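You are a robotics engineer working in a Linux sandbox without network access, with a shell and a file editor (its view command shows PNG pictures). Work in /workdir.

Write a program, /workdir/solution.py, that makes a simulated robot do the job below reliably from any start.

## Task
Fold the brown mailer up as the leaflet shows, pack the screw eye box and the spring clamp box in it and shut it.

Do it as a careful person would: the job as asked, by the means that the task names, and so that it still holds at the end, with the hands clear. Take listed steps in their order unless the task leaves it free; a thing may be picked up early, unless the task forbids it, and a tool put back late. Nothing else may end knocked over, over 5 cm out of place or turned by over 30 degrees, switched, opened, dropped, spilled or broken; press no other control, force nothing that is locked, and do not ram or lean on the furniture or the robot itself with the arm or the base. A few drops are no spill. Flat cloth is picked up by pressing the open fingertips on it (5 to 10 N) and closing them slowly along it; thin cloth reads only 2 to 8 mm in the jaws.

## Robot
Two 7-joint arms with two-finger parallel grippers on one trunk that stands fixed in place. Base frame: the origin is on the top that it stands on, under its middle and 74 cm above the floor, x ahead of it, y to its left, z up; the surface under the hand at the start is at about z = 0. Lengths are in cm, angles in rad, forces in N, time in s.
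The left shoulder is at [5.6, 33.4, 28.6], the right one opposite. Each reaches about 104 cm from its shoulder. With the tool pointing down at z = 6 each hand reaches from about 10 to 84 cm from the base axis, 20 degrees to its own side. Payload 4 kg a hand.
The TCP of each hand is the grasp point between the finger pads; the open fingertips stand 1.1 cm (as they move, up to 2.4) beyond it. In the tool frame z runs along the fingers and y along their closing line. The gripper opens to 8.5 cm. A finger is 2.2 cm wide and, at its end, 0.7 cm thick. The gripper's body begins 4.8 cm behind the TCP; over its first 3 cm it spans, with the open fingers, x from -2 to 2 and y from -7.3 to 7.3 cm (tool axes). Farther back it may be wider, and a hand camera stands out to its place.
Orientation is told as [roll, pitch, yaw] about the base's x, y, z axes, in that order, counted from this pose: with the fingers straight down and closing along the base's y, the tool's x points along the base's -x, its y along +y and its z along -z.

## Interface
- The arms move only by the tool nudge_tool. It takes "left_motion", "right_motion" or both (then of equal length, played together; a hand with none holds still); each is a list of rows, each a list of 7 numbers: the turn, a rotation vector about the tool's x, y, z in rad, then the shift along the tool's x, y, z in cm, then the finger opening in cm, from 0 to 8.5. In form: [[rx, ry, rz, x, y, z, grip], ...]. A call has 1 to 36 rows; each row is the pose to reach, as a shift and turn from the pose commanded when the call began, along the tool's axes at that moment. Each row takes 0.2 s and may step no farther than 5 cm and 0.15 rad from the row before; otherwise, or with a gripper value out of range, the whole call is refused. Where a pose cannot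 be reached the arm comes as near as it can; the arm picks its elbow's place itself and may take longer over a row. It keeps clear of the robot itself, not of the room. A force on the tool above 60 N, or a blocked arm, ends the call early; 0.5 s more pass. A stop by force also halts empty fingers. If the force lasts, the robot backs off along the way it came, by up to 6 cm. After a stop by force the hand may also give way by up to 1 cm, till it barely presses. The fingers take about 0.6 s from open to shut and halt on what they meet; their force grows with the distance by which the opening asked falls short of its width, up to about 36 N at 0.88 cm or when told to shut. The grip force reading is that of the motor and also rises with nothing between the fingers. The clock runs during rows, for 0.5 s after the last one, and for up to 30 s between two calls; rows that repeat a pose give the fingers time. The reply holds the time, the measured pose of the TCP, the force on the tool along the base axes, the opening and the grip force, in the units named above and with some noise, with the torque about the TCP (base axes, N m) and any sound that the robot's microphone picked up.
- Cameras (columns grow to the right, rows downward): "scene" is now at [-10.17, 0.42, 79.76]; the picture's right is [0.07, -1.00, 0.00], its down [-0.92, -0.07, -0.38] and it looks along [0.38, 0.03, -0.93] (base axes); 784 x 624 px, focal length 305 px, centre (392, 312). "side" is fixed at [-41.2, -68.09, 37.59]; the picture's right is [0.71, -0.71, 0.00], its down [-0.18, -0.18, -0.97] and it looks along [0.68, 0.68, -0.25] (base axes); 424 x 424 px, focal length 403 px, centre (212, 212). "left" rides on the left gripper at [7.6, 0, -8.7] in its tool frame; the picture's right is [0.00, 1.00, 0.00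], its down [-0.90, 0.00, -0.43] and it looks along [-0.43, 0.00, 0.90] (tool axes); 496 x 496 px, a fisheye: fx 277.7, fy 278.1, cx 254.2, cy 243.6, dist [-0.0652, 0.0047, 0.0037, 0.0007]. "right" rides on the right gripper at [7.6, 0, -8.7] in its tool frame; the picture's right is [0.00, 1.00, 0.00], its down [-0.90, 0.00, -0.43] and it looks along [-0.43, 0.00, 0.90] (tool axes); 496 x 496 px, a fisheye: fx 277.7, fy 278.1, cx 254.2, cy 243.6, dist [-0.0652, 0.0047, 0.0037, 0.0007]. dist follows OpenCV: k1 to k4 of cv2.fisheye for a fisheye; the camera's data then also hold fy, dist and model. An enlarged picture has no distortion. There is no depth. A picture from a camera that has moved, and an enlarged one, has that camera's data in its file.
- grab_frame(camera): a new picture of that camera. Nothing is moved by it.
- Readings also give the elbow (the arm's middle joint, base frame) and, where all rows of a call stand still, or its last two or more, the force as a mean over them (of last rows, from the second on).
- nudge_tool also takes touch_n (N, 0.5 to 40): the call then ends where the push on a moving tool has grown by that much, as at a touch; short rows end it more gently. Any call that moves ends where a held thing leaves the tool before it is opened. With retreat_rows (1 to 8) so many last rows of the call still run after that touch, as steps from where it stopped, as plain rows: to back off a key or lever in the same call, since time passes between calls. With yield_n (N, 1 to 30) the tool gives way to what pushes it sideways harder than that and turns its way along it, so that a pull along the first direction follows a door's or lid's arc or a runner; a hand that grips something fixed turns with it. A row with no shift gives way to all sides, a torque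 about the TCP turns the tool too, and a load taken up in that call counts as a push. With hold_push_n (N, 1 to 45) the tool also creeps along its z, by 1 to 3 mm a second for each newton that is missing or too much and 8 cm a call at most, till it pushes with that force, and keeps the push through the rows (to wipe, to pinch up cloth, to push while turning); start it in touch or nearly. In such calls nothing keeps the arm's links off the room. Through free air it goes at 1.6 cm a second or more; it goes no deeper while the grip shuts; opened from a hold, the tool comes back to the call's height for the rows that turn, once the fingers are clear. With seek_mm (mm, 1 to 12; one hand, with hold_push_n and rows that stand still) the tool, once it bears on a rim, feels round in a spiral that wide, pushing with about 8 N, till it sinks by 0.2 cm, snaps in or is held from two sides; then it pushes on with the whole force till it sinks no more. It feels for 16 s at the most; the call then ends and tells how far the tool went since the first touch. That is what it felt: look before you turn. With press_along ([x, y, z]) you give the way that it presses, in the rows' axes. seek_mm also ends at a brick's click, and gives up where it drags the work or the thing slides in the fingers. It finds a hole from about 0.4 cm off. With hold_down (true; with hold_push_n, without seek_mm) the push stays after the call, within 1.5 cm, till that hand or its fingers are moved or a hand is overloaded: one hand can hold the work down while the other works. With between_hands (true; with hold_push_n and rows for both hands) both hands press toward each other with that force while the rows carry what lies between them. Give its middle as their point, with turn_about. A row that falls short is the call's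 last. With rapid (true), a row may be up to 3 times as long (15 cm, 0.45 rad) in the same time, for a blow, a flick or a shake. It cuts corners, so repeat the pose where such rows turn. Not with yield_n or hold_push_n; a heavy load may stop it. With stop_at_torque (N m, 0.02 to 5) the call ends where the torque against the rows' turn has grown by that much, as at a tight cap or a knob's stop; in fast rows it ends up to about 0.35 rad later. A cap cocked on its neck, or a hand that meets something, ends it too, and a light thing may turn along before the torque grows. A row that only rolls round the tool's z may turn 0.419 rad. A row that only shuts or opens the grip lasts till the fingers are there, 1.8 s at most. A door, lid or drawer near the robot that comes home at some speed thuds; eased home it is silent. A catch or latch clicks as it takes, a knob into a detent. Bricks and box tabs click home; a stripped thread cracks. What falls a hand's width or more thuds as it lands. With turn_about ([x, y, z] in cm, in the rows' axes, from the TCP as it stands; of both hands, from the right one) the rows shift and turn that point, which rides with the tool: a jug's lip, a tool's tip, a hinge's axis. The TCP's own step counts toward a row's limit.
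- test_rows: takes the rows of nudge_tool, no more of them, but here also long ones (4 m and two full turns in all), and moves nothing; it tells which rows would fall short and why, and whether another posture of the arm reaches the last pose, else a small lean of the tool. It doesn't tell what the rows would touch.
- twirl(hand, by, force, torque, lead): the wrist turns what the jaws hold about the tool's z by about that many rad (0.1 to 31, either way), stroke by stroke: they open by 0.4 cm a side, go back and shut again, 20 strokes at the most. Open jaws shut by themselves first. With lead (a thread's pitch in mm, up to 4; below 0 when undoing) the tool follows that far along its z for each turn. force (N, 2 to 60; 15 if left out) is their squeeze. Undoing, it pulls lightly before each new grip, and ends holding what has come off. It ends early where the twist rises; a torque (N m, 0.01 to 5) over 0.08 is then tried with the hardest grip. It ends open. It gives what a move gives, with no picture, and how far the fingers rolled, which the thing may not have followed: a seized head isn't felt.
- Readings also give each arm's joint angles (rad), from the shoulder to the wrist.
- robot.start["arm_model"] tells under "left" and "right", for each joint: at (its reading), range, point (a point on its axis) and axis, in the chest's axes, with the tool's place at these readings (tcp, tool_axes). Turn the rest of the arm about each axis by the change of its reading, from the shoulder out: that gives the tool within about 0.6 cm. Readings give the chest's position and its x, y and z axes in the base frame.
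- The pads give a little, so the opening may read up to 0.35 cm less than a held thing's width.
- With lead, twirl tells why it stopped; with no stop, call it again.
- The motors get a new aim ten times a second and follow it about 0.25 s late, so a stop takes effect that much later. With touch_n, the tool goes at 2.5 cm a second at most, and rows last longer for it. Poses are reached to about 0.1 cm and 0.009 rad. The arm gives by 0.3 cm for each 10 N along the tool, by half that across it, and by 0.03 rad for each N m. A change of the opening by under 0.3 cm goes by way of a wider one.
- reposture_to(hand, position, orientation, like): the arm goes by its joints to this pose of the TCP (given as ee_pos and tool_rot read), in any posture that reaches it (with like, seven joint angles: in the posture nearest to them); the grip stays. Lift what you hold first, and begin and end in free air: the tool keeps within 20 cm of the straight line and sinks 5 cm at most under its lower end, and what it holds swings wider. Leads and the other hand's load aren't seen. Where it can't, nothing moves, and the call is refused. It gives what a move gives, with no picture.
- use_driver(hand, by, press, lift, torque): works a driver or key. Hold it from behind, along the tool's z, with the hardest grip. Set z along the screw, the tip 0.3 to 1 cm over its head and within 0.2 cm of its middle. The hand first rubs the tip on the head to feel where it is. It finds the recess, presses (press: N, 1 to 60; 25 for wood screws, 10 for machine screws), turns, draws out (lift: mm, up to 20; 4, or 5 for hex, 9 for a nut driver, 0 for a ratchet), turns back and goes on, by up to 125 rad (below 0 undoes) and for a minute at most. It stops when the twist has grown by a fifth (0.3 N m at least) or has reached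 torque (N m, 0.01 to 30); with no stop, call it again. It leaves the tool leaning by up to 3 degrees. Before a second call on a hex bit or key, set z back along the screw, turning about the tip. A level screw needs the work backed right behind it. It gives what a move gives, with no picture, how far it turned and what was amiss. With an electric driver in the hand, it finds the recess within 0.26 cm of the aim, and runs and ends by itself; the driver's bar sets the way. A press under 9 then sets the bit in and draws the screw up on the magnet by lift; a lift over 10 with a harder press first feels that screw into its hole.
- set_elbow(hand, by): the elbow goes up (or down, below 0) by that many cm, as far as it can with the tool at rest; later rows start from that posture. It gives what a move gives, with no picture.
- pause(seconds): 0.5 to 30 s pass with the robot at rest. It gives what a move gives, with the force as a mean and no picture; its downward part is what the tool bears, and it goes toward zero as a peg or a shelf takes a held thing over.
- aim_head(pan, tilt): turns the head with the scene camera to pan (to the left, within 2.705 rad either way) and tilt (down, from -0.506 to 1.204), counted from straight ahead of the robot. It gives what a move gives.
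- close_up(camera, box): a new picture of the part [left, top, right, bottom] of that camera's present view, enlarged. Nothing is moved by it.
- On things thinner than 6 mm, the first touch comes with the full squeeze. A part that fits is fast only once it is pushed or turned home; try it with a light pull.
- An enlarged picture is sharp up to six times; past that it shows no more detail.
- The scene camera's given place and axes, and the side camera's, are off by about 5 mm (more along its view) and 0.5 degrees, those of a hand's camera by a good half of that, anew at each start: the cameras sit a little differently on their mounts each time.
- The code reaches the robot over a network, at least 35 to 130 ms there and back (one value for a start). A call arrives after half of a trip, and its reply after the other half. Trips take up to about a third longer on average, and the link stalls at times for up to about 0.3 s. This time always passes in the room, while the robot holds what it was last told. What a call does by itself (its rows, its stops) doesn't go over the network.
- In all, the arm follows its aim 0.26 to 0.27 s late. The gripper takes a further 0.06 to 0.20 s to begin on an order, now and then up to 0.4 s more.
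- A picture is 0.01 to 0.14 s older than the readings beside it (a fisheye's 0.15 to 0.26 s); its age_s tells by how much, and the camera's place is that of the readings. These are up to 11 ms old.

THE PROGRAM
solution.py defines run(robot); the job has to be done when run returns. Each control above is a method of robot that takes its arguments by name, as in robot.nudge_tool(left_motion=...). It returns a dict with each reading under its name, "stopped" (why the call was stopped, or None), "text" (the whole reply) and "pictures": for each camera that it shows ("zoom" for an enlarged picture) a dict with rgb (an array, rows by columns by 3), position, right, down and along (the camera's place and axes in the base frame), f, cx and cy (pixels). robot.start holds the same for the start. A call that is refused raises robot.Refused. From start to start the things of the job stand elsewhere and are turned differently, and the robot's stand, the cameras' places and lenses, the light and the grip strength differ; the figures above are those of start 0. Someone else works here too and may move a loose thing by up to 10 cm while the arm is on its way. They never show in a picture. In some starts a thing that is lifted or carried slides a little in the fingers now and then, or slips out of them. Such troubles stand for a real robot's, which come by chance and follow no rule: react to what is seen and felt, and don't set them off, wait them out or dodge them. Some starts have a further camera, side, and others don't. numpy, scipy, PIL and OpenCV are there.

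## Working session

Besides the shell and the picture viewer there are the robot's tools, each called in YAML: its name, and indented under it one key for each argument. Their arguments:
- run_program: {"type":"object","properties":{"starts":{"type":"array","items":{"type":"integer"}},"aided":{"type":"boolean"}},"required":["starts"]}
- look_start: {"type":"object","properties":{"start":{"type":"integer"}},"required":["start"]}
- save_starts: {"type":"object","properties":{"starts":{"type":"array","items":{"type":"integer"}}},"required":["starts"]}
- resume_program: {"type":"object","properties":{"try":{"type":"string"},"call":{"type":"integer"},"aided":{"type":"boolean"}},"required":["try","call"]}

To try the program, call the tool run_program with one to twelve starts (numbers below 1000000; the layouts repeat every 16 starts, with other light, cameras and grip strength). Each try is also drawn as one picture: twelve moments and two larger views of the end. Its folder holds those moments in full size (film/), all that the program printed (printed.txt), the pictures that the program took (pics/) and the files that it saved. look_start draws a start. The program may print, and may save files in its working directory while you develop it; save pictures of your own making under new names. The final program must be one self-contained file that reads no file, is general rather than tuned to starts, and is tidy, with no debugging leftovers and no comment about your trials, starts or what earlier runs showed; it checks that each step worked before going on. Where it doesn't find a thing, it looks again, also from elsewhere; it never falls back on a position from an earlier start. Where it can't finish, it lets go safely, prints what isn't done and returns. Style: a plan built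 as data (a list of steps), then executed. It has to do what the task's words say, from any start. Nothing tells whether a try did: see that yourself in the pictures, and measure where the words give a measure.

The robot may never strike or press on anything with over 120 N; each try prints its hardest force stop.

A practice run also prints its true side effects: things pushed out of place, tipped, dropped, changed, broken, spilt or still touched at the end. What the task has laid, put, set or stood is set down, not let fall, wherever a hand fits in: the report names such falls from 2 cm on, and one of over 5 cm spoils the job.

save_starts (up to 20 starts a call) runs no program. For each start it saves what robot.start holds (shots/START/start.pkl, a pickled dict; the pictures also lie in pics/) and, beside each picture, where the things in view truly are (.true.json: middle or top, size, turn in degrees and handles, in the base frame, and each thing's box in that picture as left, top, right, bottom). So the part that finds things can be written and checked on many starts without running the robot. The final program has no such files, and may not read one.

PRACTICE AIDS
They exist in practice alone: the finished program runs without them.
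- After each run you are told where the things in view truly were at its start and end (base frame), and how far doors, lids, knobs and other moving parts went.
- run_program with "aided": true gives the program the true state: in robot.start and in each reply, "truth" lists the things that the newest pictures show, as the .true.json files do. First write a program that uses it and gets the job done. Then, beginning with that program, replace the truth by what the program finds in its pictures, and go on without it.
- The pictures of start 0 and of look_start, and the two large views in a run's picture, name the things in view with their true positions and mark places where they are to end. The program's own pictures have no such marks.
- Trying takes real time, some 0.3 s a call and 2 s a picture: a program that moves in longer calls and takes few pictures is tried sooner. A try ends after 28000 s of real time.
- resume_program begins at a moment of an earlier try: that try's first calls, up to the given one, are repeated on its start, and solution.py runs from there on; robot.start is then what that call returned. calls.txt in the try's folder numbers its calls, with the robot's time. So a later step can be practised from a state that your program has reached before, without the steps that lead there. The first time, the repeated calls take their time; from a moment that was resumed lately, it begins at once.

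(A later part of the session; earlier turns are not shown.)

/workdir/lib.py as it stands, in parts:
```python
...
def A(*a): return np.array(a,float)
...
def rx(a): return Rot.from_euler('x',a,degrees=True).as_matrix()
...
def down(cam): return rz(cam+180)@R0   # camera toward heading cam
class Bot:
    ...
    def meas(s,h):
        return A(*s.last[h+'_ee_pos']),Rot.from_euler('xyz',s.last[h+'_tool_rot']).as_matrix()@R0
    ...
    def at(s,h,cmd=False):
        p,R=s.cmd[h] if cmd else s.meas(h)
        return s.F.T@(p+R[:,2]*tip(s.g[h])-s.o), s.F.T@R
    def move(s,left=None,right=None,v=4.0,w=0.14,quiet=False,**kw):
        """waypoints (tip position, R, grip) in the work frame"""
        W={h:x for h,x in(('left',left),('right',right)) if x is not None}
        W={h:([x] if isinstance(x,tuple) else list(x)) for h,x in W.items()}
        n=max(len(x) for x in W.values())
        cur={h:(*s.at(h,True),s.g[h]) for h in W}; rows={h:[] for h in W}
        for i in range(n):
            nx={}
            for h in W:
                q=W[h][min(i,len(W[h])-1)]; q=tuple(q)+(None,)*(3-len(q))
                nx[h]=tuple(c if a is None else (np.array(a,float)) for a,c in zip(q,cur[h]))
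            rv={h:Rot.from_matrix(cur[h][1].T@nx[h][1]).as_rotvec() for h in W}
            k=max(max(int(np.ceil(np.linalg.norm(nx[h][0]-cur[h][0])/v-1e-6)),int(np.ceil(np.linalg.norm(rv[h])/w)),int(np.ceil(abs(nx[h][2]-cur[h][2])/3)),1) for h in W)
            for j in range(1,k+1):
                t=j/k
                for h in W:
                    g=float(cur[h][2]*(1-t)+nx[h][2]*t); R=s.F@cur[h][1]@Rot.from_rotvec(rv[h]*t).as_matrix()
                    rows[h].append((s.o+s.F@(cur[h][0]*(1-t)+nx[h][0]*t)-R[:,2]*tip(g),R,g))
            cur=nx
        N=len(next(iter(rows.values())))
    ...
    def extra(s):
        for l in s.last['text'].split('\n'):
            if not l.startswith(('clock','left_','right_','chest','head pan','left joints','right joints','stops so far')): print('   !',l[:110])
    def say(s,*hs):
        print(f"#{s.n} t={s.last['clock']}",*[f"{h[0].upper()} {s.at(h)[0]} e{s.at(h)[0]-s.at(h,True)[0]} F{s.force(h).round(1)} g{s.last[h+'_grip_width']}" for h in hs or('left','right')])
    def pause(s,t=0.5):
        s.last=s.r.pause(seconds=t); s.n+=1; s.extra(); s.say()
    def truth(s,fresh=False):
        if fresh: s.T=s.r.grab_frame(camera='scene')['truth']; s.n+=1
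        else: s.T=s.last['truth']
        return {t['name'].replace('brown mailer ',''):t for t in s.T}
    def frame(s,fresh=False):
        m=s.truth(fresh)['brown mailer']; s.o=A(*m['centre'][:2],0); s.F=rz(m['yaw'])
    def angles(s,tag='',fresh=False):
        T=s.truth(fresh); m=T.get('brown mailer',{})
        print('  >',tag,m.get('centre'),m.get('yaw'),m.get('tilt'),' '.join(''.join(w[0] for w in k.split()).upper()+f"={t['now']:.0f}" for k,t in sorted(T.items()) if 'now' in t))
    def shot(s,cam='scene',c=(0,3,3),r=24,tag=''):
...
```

run_program:
  starts: [2]
  aided: true

```text
start 2: the program ran to its end; ended at 62 s after 25 calls; force stops 0; side effects: parcel is still touched; picture: runs/006_start2/film.png
truly, at the start (base frame, cm): brown mailer middle [24.8, -12.2, 0.2], turned 114.0 degrees; screw eye box middle [19.1, -37.0, 1.0], turned 74.0 degrees; brown mailer inside top [24.4, -12.4, 0.3], turned 114.0 degrees; spring clamp box middle [21.8, 23.3, 0.9], turned 58.0 degrees; brown mailer front wall middle [32.2, -8.9, 0.2], turned to 0.0 degrees (shut 90.0, open 0.0); brown mailer left inner wall middle [32.2, -28.8, 0.2], turned to 0.0 degrees (shut 90.0, open 0.0); brown mailer left front ear middle [36.7, -19.3, 0.2], turned to -0.0 degrees (shut 90.0, open 0.0); brown mailer right front ear middle [27.4, 1.4, 0.2], turned to -0.0 degrees (shut 90.0, open 0.0); brown mailer left wall top middle [31.0, -26.1, 0.2], turned to 0.0 degrees (shut 90.0, open 0.0); brown mailer left outer wall middle [29.7, -23.2, 0.2], turned to -0.0 degrees (shut 90.0, open 0.0)
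truly, at the end (base frame, cm): brown mailer middle [24.8, -12.3, 0.2], turned 114.0 degrees; screw eye box middle [19.1, -37.0, 1.0], turned 74.0 degrees; brown mailer inside top [24.4, -12.4, 0.3], turned 114.0 degrees; spring clamp box middle [21.8, 23.3, 0.9], turned 58.0 degrees; brown mailer back wall middle [17.3, -15.6, 0.2], turned to 0.0 degrees (shut 90.0, open 0.0); brown mailer front wall middle [32.2, -8.9, 0.2], turned to -0.0 degrees (shut 90.0, open 0.0); brown mailer left front ear middle [36.7, -19.3, 0.2], turned to 0.0 degrees (shut 90.0, open 0.0); brown mailer right outer wall middle [19.8, -1.2, 0.2], turned to 0.0 degrees (shut 90.0, open 0.0); brown mailer left outer wall middle [29.7, -23.3, 0.2], turned to 0.0 degrees (shut 90.0, open 0.0); brown mailer right back ear middle [12.8, -5.2, 0.2], turned to 0.0 degrees (shut 90.0, open 0.0); brown mailer left back ear middle [22.1, -25.9, 0.2], turned to 0.0 degrees (shut 90.0, open 0.0); brown mailer lid middle [10.0, -18.9, 0.2], turned to 0.0 degrees (shut 90.0, open 0.0); brown mailer right wall top middle [18.5, 1.6, 0.2], turned to -0.0 degrees (shut 90.0, open 0.0); brown mailer left wall top middle [31.0, -26.1, 0.2], turned to -0.0 degrees (shut 90.0, open 0.0); brown mailer right front ear middle [27.4, 1.4, 0.2], turned to 0.0 degrees (shut 90.0, open 0.0); brown mailer right lid wing middle [5.8, -9.6, 0.2], turned to 0.0 degrees (shut 90.0, open 0.0)
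truly, parts that move: brown mailer front wall turns from 90 (shut) to 0 (open) degrees: 0 at the start, 0 to 0 on the way, -0 at the end; brown mailer left inner wall turns from 90 (shut) to 0 (open) degrees: 0 at the start, 0 to 0 on the way, 0 at the end; brown mailer left front ear turns from 90 (shut) to 0 (open) degrees: -0 at the start, -0 to -0 on the way, 0 at the end; brown mailer right front ear turns from 90 (shut) to 0 (open) degrees: -0 at the start, -0 to -0 on the way, 0 at the end; brown mailer left wall top turns from 90 (shut) to 0 (open) degrees: 0 at the start, 0 to 0 on the way, -0 at the end; brown mailer left outer wall turns from 90 (shut) to 0 (open) degrees: -0 at the start, -0 to -0 on the way, 0 at the end; brown mailer right outer wall turns from 90 (shut) to 0 (open) degrees: -0 at the start, -0 to -0 on the way, 0 at the end; brown mailer right wall top turns from 90 (shut) to 0 (open) degrees: 0 at the start, 0 to 0 on the way, -0 at the end
12 -6.13 15.22] e[ 0.17 -0.08 -0.02] F[0.2 0.5 0.2] g8.52
#4 t=12.2 R [36.15 -5.69 14.11] e[0.03 0.   0.11] F[-0.2  0.1  0.4] g0.0
#6 t=15.9 R [36.11 -5.66 13.98] e[-0.01  0.03 -0.02] F[ 0.6  0.1 -0.4] g0.0
   ! left hand out of reach, approached as far as the arm can: row 12 (row 12: the arm would meet the other arm; sh
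#10 t=27.0 L [14.31 -5.6  24.34] e[0. 0. 0.] F[-0.6 -0.5 -0.1] g8.53 R [ -2.95 -12.32   3.3 ] e[0. 0. 0.] F[ 0.1  0.2 -1.1] g0.0
#13 t=48.7 L [-0.01  2.72  0.25] e[-0.01 -0.28  0.25] F[ 1.7 -0.6  7. ] g8.56 R [ -3.06 -12.36   0.01] e[-0.06 -0.16 -0.04] F[ 0.2 -0.2  0.5] g0.0
#14 t=49.9 L [-0.03  2.73  0.24] e[-0.03 -0.27  0.24] F[2.6 0.2 5.7] g8.56 R [ -3.06 -12.36   0.01] e[-0.06 -0.16 -0.04] F[ 0.1 -1.   1. ] g0.0
   ! stopped in row 12 (right hand): the force on the tool changed by as much as was asked; the commanded pose now 
#15 t=53.1 R [ -3.04 -11.27   0.24] e[0. 0. 0.] F[-0.2  1.4  3.3] g0.0
  >  [24.8, -12.3, 0.2] 114.0 0 BW=0 FW=-0 LBE=0 LFE=0 LOW=0 LWT=-0 L=0 RBE=0 RFE=0 RLW=0 ROW=0 RWT=-0
#17 t=54.0 R [ -3.02 -11.14   0.29] e[-0.02  0.   -0.11] F[ 0.5 -0.2  1.4] g0.0
  > 4 [24.8, -12.3, 0.2] 114.0 0 BW=0 FW=-0 LBE=0 LFE=0 LOW=0 LWT=-0 L=0 RBE=0 RFE=0 RLW=0 ROW=0 RWT=-0
#18 t=55.1 R [ -3.04 -11.1    0.49] e[-0.04 -0.01 -0.26] F[0.1 0.8 0.1] g0.0
  > 8 [24.8, -12.3, 0.2] 114.0 0 BW=0 FW=-0 LBE=0 LFE=0 LOW=0 LWT=-0 L=0 RBE=0 RFE=0 RLW=0 ROW=0 RWT=-0
#19 t=56.1 R [ -3.05 -11.13   0.86] e[-0.05 -0.12 -0.24] F[ 0.1 -0.2 -0.3] g0.0
  > 12 [24.8, -12.3, 0.2] 114.0 0 BW=0 FW=-0 LBE=0 LFE=0 LOW=0 LWT=-0 L=0 RBE=0 RFE=0 RLW=0 ROW=0 RWT=-0
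#20 t=57.2 R [ -3.05 -10.88   1.4 ] e[-0.05 -0.03 -0.2 ] F[ 0.1  0.4 -0.2] g0.0
  > 18 [24.8, -12.3, 0.2] 114.0 0 BW=0 FW=-0 LBE=0 LFE=0 LOW=0 LWT=-0 L=0 RBE=0 RFE=0 RLW=0 ROW=0 RWT=-0
#21 t=58.2 R [ -2.99 -10.67   1.91] e[ 0.01 -0.03 -0.16] F[0.4 0.4 1.4] g0.0
  > 24 [24.8, -12.3, 0.2] 114.0 0 BW=0 FW=-0 LBE=0 LFE=0 LOW=0 LWT=-0 L=0 RBE=0 RFE=0 RLW=0 ROW=0 RWT=-0
#22 t=59.5 R [ -2.96 -10.29   2.39] e[ 0.04  0.   -0.28] F[ 0.5 -0.4 -0.7] g0.0
  > 32 [24.8, -12.3, 0.2] 114.0 0 BW=0 FW=-0 LBE=0 LFE=0 LOW=0 LWT=-0 L=0 RBE=0 RFE=0 RLW=0 ROW=0 RWT=-0
#23 t=60.7 R [-3.13 -9.89  2.91] e[-0.13 -0.03 -0.3 ] F[-0.4  0.5  0.2] g0.0
  > 40 [24.8, -12.3, 0.2] 114.0 0 BW=0 FW=-0 LBE=0 LFE=0 LOW=0 LWT=-0 L=0 RBE=0 RFE=0 RLW=0 ROW=0 RWT=-0
#25 t=61.7 R [ -2.93 -12.89   3.83] e[ 0.07  0.11 -0.17] F[ 0.6 -0.5 -0.3] g0.0
  >  [24.8, -12.3, 0.2] 114.0 0 BW=0 FW=-0 LBE=0 LFE=0 LOW=0 LWT=-0 L=0 RBE=0 RFE=0 RLW=0 ROW=0 RWT=-0
```

```bash
cd /workdir; ./last >/dev/null; cp runs/006*/grip.png v/
```

```text
(no output)
```

View /workdir/v/grip.png

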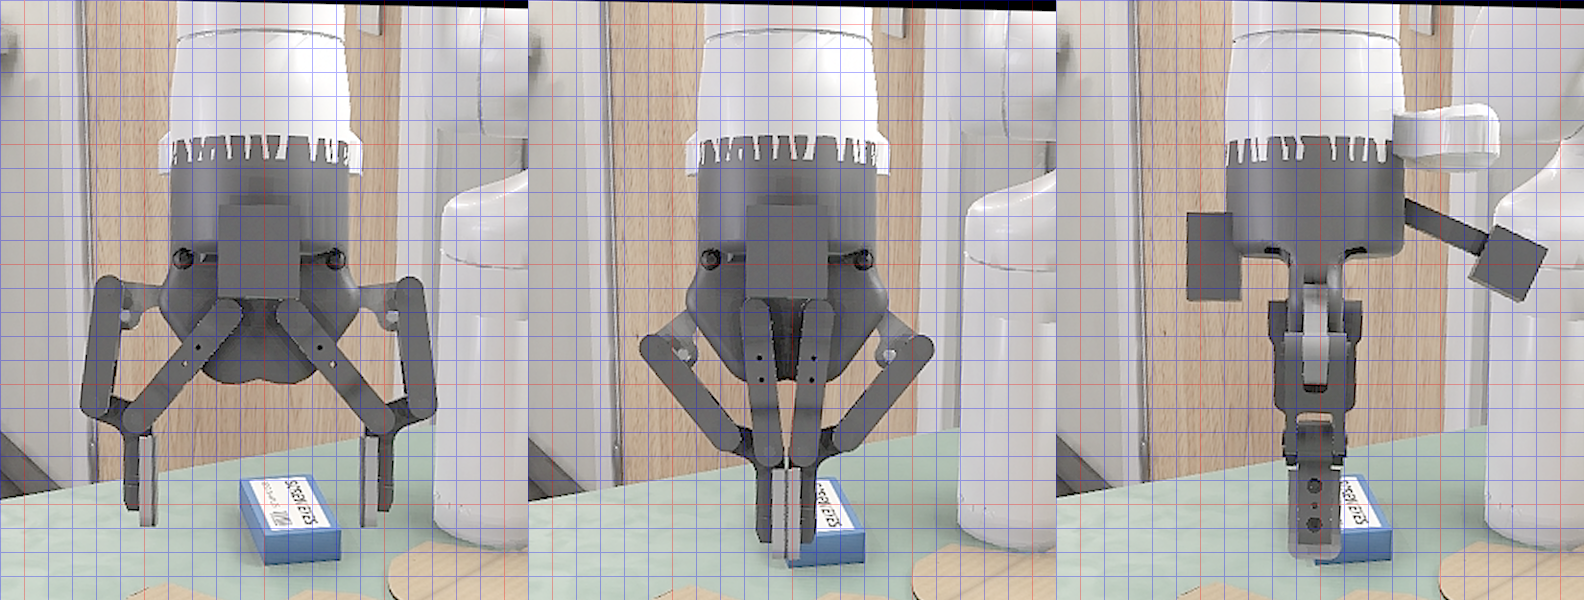

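View /workdir/v/sheet.jpg

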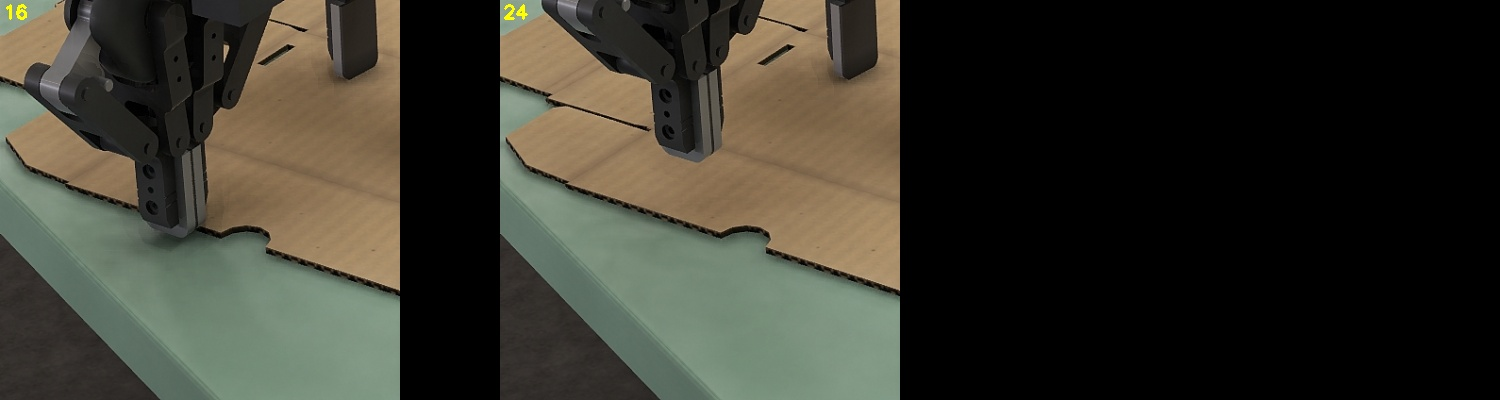

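```bash
cd /workdir
python3 - <<'E'
s=open('lib.py').read()
s=s.replace("""            for h in W:
                p,R,g=rows[h][a:a+36][-1]; s.cmd[h]=(p,R); s.g[h]=g
            s.extra()
            if s.last""","""            old=dict(s.cmd)
            for h in W:
                p,R,g=rows[h][a:a+36][-1]; s.cmd[h]=(p,R); s.g[h]=g
            s.extra()
            if "on the row's line" in s.last['text']:
                for h in W:
                    P=[old[h]]+[r[:2] for r in rows[h][a:a+36]]; m=s.meas(h)[0]
                    C=[(P[i][0]*(1-t)+P[i+1][0]*t,P[i][1]@Rot.from_rotvec(Rot.from_matrix(P[i][1].T@P[i+1][1]).as_rotvec()*t).as_matrix()) for i in range(len(P)-1) for t in np.linspace(0,1,11)]
                    s.cmd[h]=min(C,key=lambda c:np.linalg.norm(c[0]-m))
            elif s.last""")
s=s.replace("""    def angles(s,tag='',fresh=False):""","""    def angles(s,tag='',fresh=False,eps=0.5):""").replace("if 'now' in t))","if abs(t.get('now',0))>eps))")
s+='''
def fing(p,R,g,side,off=0.):
    """waypoint that puts the inner tip edge of the finger on tool side +-y at p"""
    return (A(*p)-R[:,1]*side*(g/2+off),R,g)
'''
open('lib.py','w').write(s)
E
cat > e1.py <<'E'
def run(robot):
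    b=Bot(robot); b.frame()
    Rr=rx(6)@down(180); Rl=down(0)   # right: tool y = +v
    b.move(right=fing((-6,-11.8,14),Rr,8,-1),left=((14,0,20),Rl,8.0))
    b.move(right=fing((-4,-11.8,1),Rr,8,-1),left=((11,0,1.2),))
    b.move(right=fing((-4,-11.8,-0.05),Rr,8,-1),left=((11,0,-0.2),),v=0.3); b.pause()
    b.move(right=fing((-4,-10.4,-0.05),Rr,8,-1),v=0.1,touch_n=4); b.angles()
    b.shot('side',(-3,-10,1),8)
    p=b.at('right',True)[0]-Rr[:,1]*4; r=-5.4-p[1]; print(p)
    for a in(4,8,12,18,24,32,40,50,60):
        rr=r-a*0.004
        b.move(right=fing((-4,-5.4-rr*np.cos(D(a)),rr*np.sin(D(a))),Rr,8,-1),v=0.3); b.angles(a)
    b.shot('side',(-3,-10,1),8)
    b.move(right=fing((-4,-13,4),Rr,8,-1)); b.angles()
E
./mk e1.py
```

```text
(no output)
```

run_program:
  starts: [2]
  aided: true

```text
start 2: the program ran to its end; ended at 24 s after 17 calls; force stops 0; side effects: parcel right side is still touched; picture: runs/007_start2/film.png
truly, at the start (base frame, cm): brown mailer middle [24.8, -12.2, 0.2], turned 114.0 degrees; screw eye box middle [19.1, -37.0, 1.0], turned 74.0 degrees; brown mailer inside top [24.4, -12.4, 0.3], turned 114.0 degrees; spring clamp box middle [21.8, 23.3, 0.9], turned 58.0 degrees; brown mailer front wall middle [32.2, -8.9, 0.2], turned to 0.0 degrees (shut 90.0, open 0.0); brown mailer left inner wall middle [32.2, -28.8, 0.2], turned to 0.0 degrees (shut 90.0, open 0.0); brown mailer left front ear middle [36.7, -19.3, 0.2], turned to -0.0 degrees (shut 90.0, open 0.0); brown mailer right front ear middle [27.4, 1.4, 0.2], turned to -0.0 degrees (shut 90.0, open 0.0); brown mailer left wall top middle [31.0, -26.1, 0.2], turned to 0.0 degrees (shut 90.0, open 0.0); brown mailer left outer wall middle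 [29.7, -23.2, 0.2], turned to -0.0 degrees (shut 90.0, open 0.0)
truly, at the end (base frame, cm): brown mailer middle [24.6, -12.4, 0.2], turned 113.0 degrees; screw eye box middle [19.1, -37.0, 1.0], turned 74.0 degrees; brown mailer inside top [24.2, -12.5, 0.3], turned 113.0 degrees; spring clamp box middle [21.8, 23.3, 0.9], turned 58.0 degrees; brown mailer right outer wall middle [19.8, -1.3, 0.2], turned to -0.0 degrees (shut 90.0, open 0.0); brown mailer right wall top middle [18.5, 1.6, 0.2], turned to 0.0 degrees (shut 90.0, open 0.0); brown mailer front wall middle [32.0, -9.1, 0.2], turned to 1.1 degrees (shut 90.0, open 0.0); brown mailer right inner wall middle [17.3, 4.4, 0.2], turned to -0.0 degrees (shut 90.0, open 0.0); brown mailer right front ear middle [27.4, 1.2, 0.3], turned to 1.2 degrees (shut 90.0, open 0.0); brown mailer right back ear middle [12.7, -5.1, 0.2], turned to 1.2 degrees (shut 90.0, open 0.0); brown mailer left front ear middle [36.4, -19.6, 0.2], turned to 0.0 degrees (shut 90.0, open 0.0); brown mailer left outer wall middle [29.3, -23.5, 0.2], turned to -0.0 degrees (shut 90.0, open 0.0); brown mailer back wall middle [17.1, -15.6, 0.2], turned to 0.0 degrees (shut 90.0, open 0.0); brown mailer left wall top middle [30.6, -26.3, 0.2], turned to 0.0 degrees (shut 90.0, open 0.0); brown mailer right lid wing middle [5.6, -9.4, 0.2], turned to 1.4 degrees (shut 90.0, open 0.0); brown mailer left inner wall middle [31.8, -29.1, 0.2], turned to 0.0 degrees (shut 90.0, open 0.0)
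truly, parts that move: brown mailer front wall turns from 90 (shut) to 0 (open) degrees: 0 at the start, 0 to 2 on the way, 1.1 at the end; brown mailer left inner wall turns from 90 (shut) to 0 (open) degrees: 0 at the start, 0 to 0 on the way, 0 at the end; brown mailer left front ear turns from 90 (shut) to 0 (open) degrees: -0 at the start, -0 to -0 on the way, 0 at the end; brown mailer right front ear turns from 90 (shut) to 0 (open) degrees: -0 at the start, -0 to 1.5 on the way, 1.2 at the end; brown mailer left wall top turns from 90 (shut) to 0 (open) degrees: 0 at the start, 0 to 0 on the way, 0 at the end; brown mailer left outer wall turns from 90 (shut) to 0 (open) degrees: -0 at the start, -0 to -0 on the way, -0 at the end; brown mailer right wall top turns from 90 (shut) to 0 (open) degrees: 0 at the start, 0 to 0 on the way, 0 at the end; brown mailer right outer wall turns from 90 (shut) to 0 (open) degrees: -0 at the start, -0 to 1.8 on the way, -0 at the end
#1 t=4.2 L [13.81 -0.05 20.01] e[-0.19 -0.05  0.01] F[-0.5  0.3 -0.2] g8.08 R [-6.05 -7.8  14.37] e[-0.05  0.03 -0.05] F[-0.5  0.7 -1.1] g8.05
#2 t=6.0 L [10.88 -0.04  1.13] e[-0.12 -0.04 -0.07] F[-0.9  0.1  0.4] g8.08 R [-3.85 -7.79  1.51] e[0.15 0.03 0.09] F[-0.4 -0.4 -0.5] g8.05
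#3 t=8.1 L [10.87 -0.07  0.26] e[-0.13 -0.07  0.46] F[2.1 0.1 8.3] g8.04 R [-3.94 -7.89  0.39] e[ 0.06 -0.06  0.02] F[-0.8  0.   2.3] g8.13
#4 t=9.3 L [10.89 -0.07  0.18] e[-0.11 -0.07  0.38] F[ 2.1 -0.4  8.6] g8.21 R [-3.94 -7.87  0.39] e[ 0.06 -0.05  0.02] F[0.2 0.5 2.8] g8.13
#5 t=12.7 R [-4.07 -6.64  0.41] e[-0.07 -0.22  0.04] F[-0.5 -3.3  1.4] g8.15
  >  [24.7, -12.3, 0.2] 114.0 0 
[ -4.   -10.4   -0.05]
#7 t=13.9 R [-4.1  -6.52  0.75] e[-0.1  -0.13 -0.01] F[-1. -3.  0.] g8.15
  > 4 [24.6, -12.3, 0.3] 114.0 1 FW=2 RBE=1 RFE=1 RLW=1 ROW=1
#8 t=14.9 R [-4.08 -6.48  1.01] e[-0.08 -0.13 -0.1 ] F[-1.7 -3.6 -1. ] g8.15
  > 8 [24.6, -12.3, 0.4] 113.0 2 FW=2 RBE=2 RFE=2 RLW=1 ROW=2
#9 t=15.9 R [-4.03 -6.21  1.39] e[-0.03  0.05 -0.06] F[ 0.1  0.9 -0.8] g8.07
  > 12 [24.5, -12.4, 0.2] 113.0 0 FW=1 RBE=1 RFE=1 RLW=1
#10 t=17.0 R [-3.97 -6.15  1.94] e[ 0.03 -0.04  0.  ] F[ 0.7 -0.2  0.3] g8.07
  > 18 [24.5, -12.4, 0.2] 113.0 0 FW=1 RBE=1 RFE=1 RLW=1
#11 t=18.0 R [-4.03 -5.94  2.47] e[-0.03 -0.04  0.06] F[0.2 0.2 0.8] g8.07
  > 24 [24.5, -12.4, 0.2] 113.0 0 FW=1 RBE=1 RFE=1 RLW=1
#12 t=19.3 R [-4.06 -5.67  2.98] e[-0.06 -0.12 -0.02] F[0.1 0.4 0.4] g8.07
  > 32 [24.5, -12.4, 0.2] 113.0 0 FW=1 RBE=1 RFE=1 RLW=1
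#13 t=20.5 R [-3.98 -5.23  3.6 ] e[ 0.02 -0.1   0.07] F[-0.4  0.3 -0.5] g8.07
  > 40 [24.5, -12.4, 0.2] 113.0 0 FW=1 RBE=1 RFE=1
#14 t=21.8 R [-3.95 -4.55  4.14] e[ 0.05 -0.04  0.05] F[-0.6 -0.3 -0.8] g8.07
  > 50 [24.5, -12.4, 0.2] 113.0 0 FW=1 RBE=1 RFE=1
#15 t=23.0 R [-3.97 -3.76  4.41] e[ 0.03  0.04 -0.13] F[ 0.2 -0.1  0.3] g8.07
  > 60 [24.5, -12.4, 0.2] 113.0 0 FW=1 RBE=1 RFE=1
#17 t=24.2 R [-4.08 -8.89  4.26] e[-0.08  0.13 -0.16] F[-0.1  0.2 -0.5] g8.07
  >  [24.6, -12.4, 0.2] 113.0 0 FW=1 RBE=1 RFE=1 RLW=1
```

```bash
cd /workdir; ./last >/dev/null
```

```text
(no output)
```

View /workdir/v/sheet.jpg

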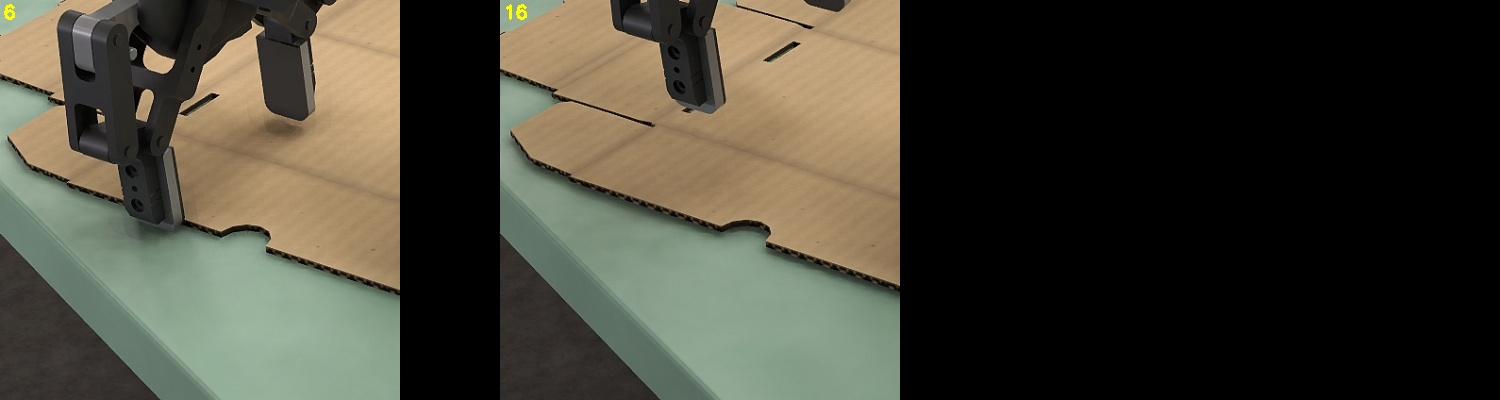

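```bash
cd /workdir; cat > e1.py <<'E'
def run(robot):
    b=Bot(robot); b.frame()
    Rr=rx(8)@down(180); Rl=down(90)   # right: tool y = +v
    g=3.5; u=-3
    b.move(right=fing((u,-16,14),Rr,g,-1),left=((8,2,20),Rl,8.5),quiet=True)
    b.move(right=fing((u,-11.5,1),Rr,g,-1),left=((0,3,1.2),))
    b.move(right=fing((u,-11.5,0),Rr,g,-1),left=((0,3,-0.2),),v=0.3); b.pause()
    b.move(right=fing((u,-10.2,0),Rr,g,-1),v=0.1,touch_n=6); b.angles()
    p=b.at('right',True)[0]-Rr[:,1]*g/2; r=-5.4-p[1]; print(p)
    def arc(a,rr): return fing((u,-5.4-rr*np.cos(D(a)),rr*np.sin(D(a))),Rr,g,-1)
    for aa in((4,8),(12,18),(24,32),(40,50)):
        b.move(right=[arc(a,r-a*0.003) for a in aa],v=0.6); b.angles(aa)
    b.shot('side',(-3,-7,3),12)
    b.move(right=fing((u,-13,4),Rr,g,-1)); b.angles()
    b.pause(2); b.angles()
E
./mk e1.py
```

```text
(no output)
```

run_program:
  starts: [2]
  aided: true

```text
start 2: the program ran to its end; ended at 20 s after 12 calls; force stops 0; side effects: parcel is still touched; picture: runs/008_start2/film.png
truly, at the start (base frame, cm): brown mailer middle [24.8, -12.2, 0.2], turned 114.0 degrees; screw eye box middle [19.1, -37.0, 1.0], turned 74.0 degrees; brown mailer inside top [24.4, -12.4, 0.3], turned 114.0 degrees; spring clamp box middle [21.8, 23.3, 0.9], turned 58.0 degrees; brown mailer front wall middle [32.2, -8.9, 0.2], turned to 0.0 degrees (shut 90.0, open 0.0); brown mailer left inner wall middle [32.2, -28.8, 0.2], turned to 0.0 degrees (shut 90.0, open 0.0); brown mailer left front ear middle [36.7, -19.3, 0.2], turned to -0.0 degrees (shut 90.0, open 0.0); brown mailer right front ear middle [27.4, 1.4, 0.2], turned to -0.0 degrees (shut 90.0, open 0.0); brown mailer left wall top middle [31.0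, -26.1, 0.2], turned to 0.0 degrees (shut 90.0, open 0.0); brown mailer left outer wall middle [29.7, -23.2, 0.2], turned to -0.0 degrees (shut 90.0, open 0.0)
truly, at the end (base frame, cm): brown mailer middle [24.5, -12.3, 0.2], turned 114.0 degrees; screw eye box middle [19.1, -37.0, 1.0], turned 74.0 degrees; brown mailer inside top [24.2, -12.5, 0.3], turned 114.0 degrees; spring clamp box middle [21.8, 23.3, 0.9], turned 58.0 degrees; brown mailer back wall middle [17.1, -15.6, 0.2], turned to 0.0 degrees (shut 90.0, open 0.0); brown mailer front wall middle [32.0, -9.0, 0.2], turned to 0.5 degrees (shut 90.0, open 0.0); brown mailer left front ear middle [36.5, -19.4, 0.2], turned to 0.0 degrees (shut 90.0, open 0.0); brown mailer left outer wall middle [29.5, -23.3, 0.2], turned to 0.0 degrees (shut 90.0, open 0.0); brown mailer left back ear middle [21.9, -25.9, 0.2], turned to 0.0 degrees (shut 90.0, open 0.0); brown mailer right outer wall middle [19.6, -1.3, 0.2], turned to 0.0 degrees (shut 90.0, open 0.0); brown mailer right back ear middle [12.6, -5.2, 0.2], turned to 0.0 degrees (shut 90.0, open 0.0); brown mailer lid middle [9.8, -18.9, 0.2], turned to -0.0 degrees (shut 90.0, open 0.0); brown mailer left wall top middle [30.7, -26.2, 0.2], turned to -0.0 degrees (shut 90.0, open 0.0); brown mailer right wall top middle [18.3, 1.6, 0.2], turned to -0.0 degrees (shut 90.0, open 0.0); brown mailer right front ear middle [27.2, 1.3, 0.2], turned to 0.0 degrees (shut 90.0, open 0.0); brown mailer left lid wing middle [13.9, -28.2, 0.2], turned to -0.0 degrees (shut 90.0, open 0.0)
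truly, parts that move: brown mailer front wall turns from 90 (shut) to 0 (open) degrees: 0 at the start, 0 to 0.5 on the way, 0.5 at the end; brown mailer left inner wall turns from 90 (shut) to 0 (open) degrees: 0 at the start, 0 to 0 on the way, 0 at the end; brown mailer left front ear turns from 90 (shut) to 0 (open) degrees: -0 at the start, -0 to -0 on the way, 0 at the end; brown mailer right front ear turns from 90 (shut) to 0 (open) degrees: -0 at the start, -0 to -0 on the way, 0 at the end; brown mailer left wall top turns from 90 (shut) to 0 (open) degrees: 0 at the start, 0 to 0 on the way, -0 at the end; brown mailer left outer wall turns from 90 (shut) to 0 (open) degrees: -0 at the start, -0 to -0 on the way, 0 at the end; brown mailer right outer wall turns from 90 (shut) to 0 (open) degrees: -0 at the start, -0 to -0 on the way, 0 at the end; brown mailer right back ear turns from 90 (shut) to 0 (open) degrees: 0 at the start, 0 to 0 on the way, 0 at the end
#2 t=5.5 L [0.04 3.15 1.22] e[0.04 0.15 0.02] F[-0.1 -0.4 -0.8] g8.53 R [-3.05 -9.86  1.16] e[-0.05 -0.09 -0.08] F[0.1 0.5 0.5] g3.54
#3 t=7.1 L [0.   3.05 0.25] e[0.   0.05 0.45] F[ 2.9  1.3 10.3] g8.56 R [-3.   -9.75  0.31] e[-0.    0.02  0.07] F[-0.1 -0.1  0.7] g3.54
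#4 t=8.2 L [-0.01  3.06  0.24] e[-0.01  0.06  0.44] F[2.6 0.7 9.7] g8.56 R [-3.   -9.78  0.34] e[ 0.   -0.01  0.1 ] F[-0.3  0.7  0.6] g3.54
   ! stopped in row 13 (right hand): the force on the tool changed by as much as was asked; the commanded pose now 
#5 t=11.7 R [-2.94 -8.89  0.33] e[ 0.06 -0.02  0.09] F[-0.3  0.8 -0.5] g3.54
  >  [24.5, -12.3, 0.2] 114.0 0 
[ -3.   -10.61   0.  ]
#6 t=12.8 R [-2.99 -8.74  0.89] e[ 0.01  0.06 -0.07] F[1.  0.1 0.3] g3.54
  > (4, 8) [24.5, -12.3, 0.2] 114.0 0 
#7 t=13.8 R [-3.1  -8.65  1.83] e[-0.1  -0.08 -0.  ] F[-0.4 -0.6 -0.2] g3.54
  > (12, 18) [24.5, -12.3, 0.2] 114.0 0 
#8 t=15.1 R [-3.13 -8.02  2.93] e[-0.13 -0.02 -0.02] F[ 0.1 -0.4 -0.1] g3.54
  > (24, 32) [24.5, -12.3, 0.2] 114.0 0 
#9 t=16.5 R [-3.   -6.94  4.11] e[-0.   -0.02 -0.01] F[ 0.6 -0.9  1.1] g3.54
  > (40, 50) [24.5, -12.3, 0.2] 114.0 0 
#11 t=17.7 R [ -3.07 -11.19   4.25] e[-0.07  0.08  0.01] F[-0.7 -0.3 -0.2] g3.54
  >  [24.5, -12.3, 0.2] 114.0 0 
#12 t=20.3 L [-0.08  3.09  0.3 ] e[-0.08  0.09  0.5 ] F[-0.6  0.5  1.2] g8.5 R [ -3.05 -11.15   4.26] e[-0.05  0.12  0.02] F[ 0.6 -0.4 -0.2] g3.54
  >  [24.5, -12.3, 0.2] 114.0 0
```

```bash
cd /workdir; ./last >/dev/null
```

```text
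(no output)
```

View /workdir/v/sheet.jpg

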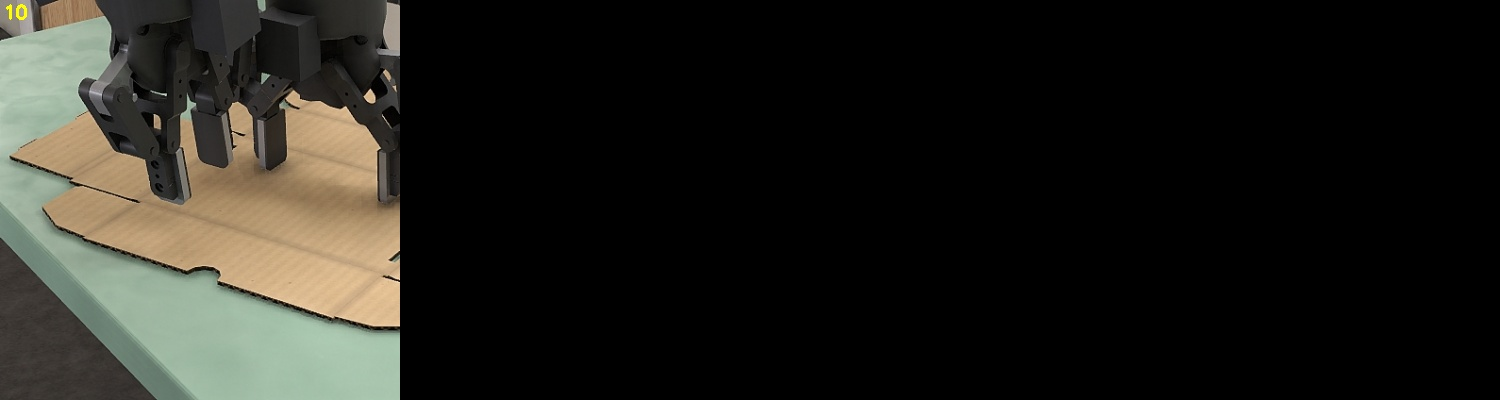

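```bash
cd /workdir; cat > e1.py <<'E'
def run(robot):
    b=Bot(robot); b.frame()
    Rl=down(90)   # right: tool y = +v
    g=3.5; u=-3
    def trial(tilt,push,hold,v):
        print('=====',tilt,push,hold,v); b.frame()
        Rr=rx(tilt)@down(180); z0=0.7*np.sin(D(tilt))-0.17
        b.move(right=fing((u,-11.5,1),Rr,g,-1),left=((0,3.5,0.6),Rl,8.5),quiet=True)
        b.move(left=[((0,3.5,0.3),)]*5,hold_push_n=hold,hold_down=True)
        b.move(right=[fing((u,-11.5,z0),Rr,g,-1),fing((u,-10.9+push,z0),Rr,g,-1)],v=0.3,quiet=True); b.say(); b.angles()
        def arc(a,rr): return fing((u,-5.4-rr*np.cos(D(a)),z0+rr*np.sin(D(a))),Rr,g,-1)
        for aa in((4,8),(12,18),(24,32),(40,50)):
            b.move(right=[arc(a,5.5-push-a*0.004) for a in aa],v=v,quiet=True); b.say(); b.angles(aa)
            if b.truth()['front wall']['now']<2: break
        else:
            b.shot('side',(-3,-7,3),12)
        b.move(right=fing((u,-13,3),Rr,g,-1),quiet=True); b.angles('let go')
        return b.truth()['front wall']['now']>10
    trial(8,0.3,20,0.6) or trial(6,0.6,30,0.6) or trial(14,0.5,30,0.6)
    b.pause(2); b.angles()
E
./mk e1.py
```

```text
(no output)
```

resume_program:
  try: "008_start2"
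  call: 2
  aided: true

```text
start 2: the program ran to its end; ended at 31 s after 19 calls; force stops 0; side effects: parcel is still touched; picture: runs/009_start2/film.png
truly, at the start (base frame, cm): brown mailer middle [24.8, -12.2, 0.2], turned 114.0 degrees; screw eye box middle [19.1, -37.0, 1.0], turned 74.0 degrees; brown mailer inside top [24.4, -12.4, 0.3], turned 114.0 degrees; spring clamp box middle [21.8, 23.3, 0.9], turned 58.0 degrees; brown mailer front wall middle [32.2, -8.9, 0.2], turned to 0.0 degrees (shut 90.0, open 0.0); brown mailer left inner wall middle [32.2, -28.8, 0.2], turned to 0.0 degrees (shut 90.0, open 0.0); brown mailer left front ear middle [36.7, -19.3, 0.2], turned to -0.0 degrees (shut 90.0, open 0.0); brown mailer right front ear middle [27.4, 1.4, 0.2], turned to -0.0 degrees (shut 90.0, open 0.0); brown mailer left wall top middle [31.0, -26.1, 0.2], turned to 0.0 degrees (shut 90.0, open 0.0); brown mailer left outer wall middle [29.7, -23.2, 0.2], turned to -0.0 degrees (shut 90.0, open 0.0)
truly, at the end (base frame, cm): brown mailer middle [24.7, -12.3, 0.2], turned 114.0 degrees; screw eye box middle [19.1, -37.0, 1.0], turned 74.0 degrees; brown mailer inside top [24.4, -12.5, 0.3], turned 114.0 degrees; spring clamp box middle [21.8, 23.3, 0.9], turned 58.0 degrees; brown mailer back wall middle [17.3, -15.6, 0.2], turned to 0.0 degrees (shut 90.0, open 0.0); brown mailer front wall middle [32.2, -9.0, 0.2], turned to -0.0 degrees (shut 90.0, open 0.0); brown mailer left front ear middle [36.7, -19.4, 0.2], turned to 0.0 degrees (shut 90.0, open 0.0); brown mailer left back ear middle [22.0, -25.9, 0.2], turned to 0.0 degrees (shut 90.0, open 0.0); brown mailer right back ear middle [12.8, -5.2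, 0.2], turned to 0.0 degrees (shut 90.0, open 0.0); brown mailer left outer wall middle [29.7, -23.4, 0.2], turned to 0.0 degrees (shut 90.0, open 0.0); brown mailer right outer wall middle [19.8, -1.3, 0.2], turned to 0.0 degrees (shut 90.0, open 0.0); brown mailer lid middle [10.0, -18.9, 0.2], turned to -0.0 degrees (shut 90.0, open 0.0); brown mailer left wall top middle [30.9, -26.2, 0.2], turned to -0.0 degrees (shut 90.0, open 0.0); brown mailer right wall top middle [18.6, 1.6, 0.2], turned to -0.0 degrees (shut 90.0, open 0.0); brown mailer right front ear middle [27.5, 1.3, 0.2], turned to 0.0 degrees (shut 90.0, open 0.0); brown mailer left lid wing middle [14.1, -28.2, 0.2], turned to -0.0 degrees (shut 90.0, open 0.0)
truly, parts that move: brown mailer front wall turns from 90 (shut) to 0 (open) degrees: 0 at the start, 0 to 7.9 on the way, -0 at the end; brown mailer left inner wall turns from 90 (shut) to 0 (open) degrees: 0 at the start, 0 to 0 on the way, 0 at the end; brown mailer left front ear turns from 90 (shut) to 0 (open) degrees: -0 at the start, -0 to -0 on the way, 0 at the end; brown mailer right front ear turns from 90 (shut) to 0 (open) degrees: -0 at the start, -0 to -0 on the way, 0 at the end; brown mailer left wall top turns from 90 (shut) to 0 (open) degrees: 0 at the start, 0 to 0 on the way, -0 at the end; brown mailer left outer wall turns from 90 (shut) to 0 (open) degrees: -0 at the start, -0 to -0 on the way, 0 at the end; brown mailer right outer wall turns from 90 (shut) to 0 (open) degrees: -0 at the start, -0 to -0 on the way, 0 at the end; brown mailer right back ear turns from 90 (shut) to 0 (open) degrees: 0 at the start, 0 to 0 on the way, 0 at the end
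===== 8 0.3 20 0.6
#2 t=8.0 L [-0.01  3.48  0.21] e[0. 0. 0.] F[ 4.5  0.3 20.3] g8.55
#3 t=10.0 L [-0.02  3.48  0.21] e[-0.   -0.01  0.  ] F[ 4.2 -0.3 19.4] g8.55 R [-3.01 -9.05  0.3 ] e[-0.01 -0.19  0.13] F[-2.2 -2.2  2. ] g3.6
  >  [24.8, -12.2, 0.2] 114.0 0 
#4 t=11.0 L [-0.03  3.48  0.21] e[-0.01 -0.01  0.  ] F[ 4.5 -0.  20.8] g8.55 R [-3.   -8.95  0.85] e[-0.   -0.16 -0.04] F[-1.9 -5.  -2.7] g3.64
  > (4, 8) [24.8, -12.2, 0.2] 114.0 0 FW=6
#5 t=12.2 L [-0.02  3.49  0.21] e[-0.01  0.    0.  ] F[ 3.4  0.5 21.1] g8.55 R [-3.03 -8.5   1.83] e[-0.03  0.04  0.08] F[-0.2 -0.2 -0.4] g3.48
  > (12, 18) [24.8, -12.2, 0.2] 114.0 0 
  > let go [24.8, -12.2, 0.2] 114.0 0 
===== 6 0.6 30 0.6
#8 t=15.7 L [-0.05  3.51  0.2 ] e[0. 0. 0.] F[ 7.6  0.  30.7] g8.55
#9 t=17.9 L [-0.05  3.52  0.2 ] e[-0.01  0.01  0.  ] F[ 7.4 -0.8 29.7] g8.55 R [-2.92 -8.96  0.39] e[ 0.08 -0.4   0.31] F[-0.7 -7.6 -0.2] g3.67
  >  [24.8, -12.2, 0.2] 114.0 0 FW=2
#10 t=19.0 L [-0.08  3.56  0.21] e[-0.03  0.06  0.01] F[ 7.8 -0.2 30.5] g8.55 R [-2.97 -8.84  0.94] e[ 0.03 -0.36  0.18] F[-0.5 -7.3 -1.5] g3.67
  > (4, 8) [24.7, -12.3, 0.2] 114.0 0 FW=8
#11 t=20.0 L [-0.09  3.57  0.21] e[-0.04  0.06  0.01] F[ 7.9 -0.5 29.2] g8.55 R [-2.93 -8.18  1.6 ] e[0.07 0.08 0.03] F[0.3 0.6 0.8] g3.52
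  > (12, 18) [24.7, -12.3, 0.2] 114.0 0 
  > let go [24.7, -12.3, 0.2] 114.0 0 
===== 14 0.5 30 0.6
#14 t=23.3 L [-0.05  3.44  0.21] e[0. 0. 0.] F[ 6.5  0.7 29.3] g8.55
#15 t=25.6 L [-0.05  3.44  0.21] e[0. 0. 0.] F[ 5.6  0.  29.1] g8.55 R [-3.08 -9.08  0.51] e[-0.08 -0.37  0.09] F[-0.8 -4.5  1.1] g3.65
  >  [24.7, -12.3, 0.2] 114.0 0 
#16 t=26.6 L [-0.06  3.44  0.21] e[-0.01  0.    0.  ] F[ 6.2 -0.3 28.5] g8.55 R [-3.05 -9.01  1.13] e[-0.05 -0.39  0.01] F[-2.8 -5.6 -1.5] g3.65
  > (4, 8) [24.7, -12.3, 0.2] 114.0 0 FW=6
#17 t=27.7 L [-0.06  3.44  0.21] e[-0.01  0.    0.  ] F[ 6.2  1.8 29.1] g8.55 R [-2.96 -8.42  2.06] e[ 0.04 -0.03  0.11] F[0.1 0.5 0. ] g3.54
  > (12, 18) [24.7, -12.3, 0.2] 114.0 0 
  > let go [24.7, -12.3, 0.2] 114.0 0 
#19 t=31.1 L [-0.07  3.44  0.21] e[-0.02 -0.    0.  ] F[ 5.6 -0.3 28.9] g8.55 R [ -2.9  -11.22   3.47] e[0.1  0.09 0.05] F[ 0.  -0.2 -0.8] g3.54
  >  [24.7, -12.3, 0.2] 114.0 0
```

```bash
cd /workdir; ./last >/dev/null
```

```text
(no output)
```

```bash
cd /workdir
cat > e1.py <<'E'
def run(robot):
    b=Bot(robot); b.frame()
    Rl=down(90)   # right: tool y = +v
    g=3.5; u=-3
    b.move(left=((0,3.5,0.6),Rl,8.5),quiet=True)
    b.move(left=[((0,3.5,0.3),)]*5,hold_push_n=30,hold_down=True)
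    def trial(tilt,push,v,segs):
        print('=====',tilt,push,v); b.frame()
        Rr=rx(tilt)@down(180); z0=0.7*np.sin(D(tilt))-0.2
        b.move(right=fing((u,-11.5,1),Rr,g,-1),quiet=True)
        def arc(a,rr): return fing((u,-5.4-rr*np.cos(D(a)),z0+rr*np.sin(D(a))),Rr,g,-1)
        b.move(right=[fing((u,-11.3,z0),Rr,g,-1),arc(0,5.5-push)],v=0.3); b.angles()
        for aa in segs:
            b.move(right=[arc(a,5.5-push) for a in aa],v=v); b.angles(aa)
            if b.truth()['front wall']['now']<2: break
        else:
            b.shot('side',(-3,-7,3),12)
        b.move(right=fing((u,-13,3),Rr,g,-1),quiet=True); b.angles('let go')
        return b.truth()['front wall']['now']>10
    (trial(6,1.0,1,[(5,),(8,),(11,),(14,),(17,),(20,),(25,),(30,),(40,)]) or trial(6,1.0,1.0,[(8,16,24,32,40)]) or trial(6,0.6,1.0,[(8,16,24,32,40)])
     or trial(6,1.4,1.0,[(8,16,24,32,40)]))
    b.pause(2); b.angles()
E
./mk e1.py
```

```text
(no output)
```

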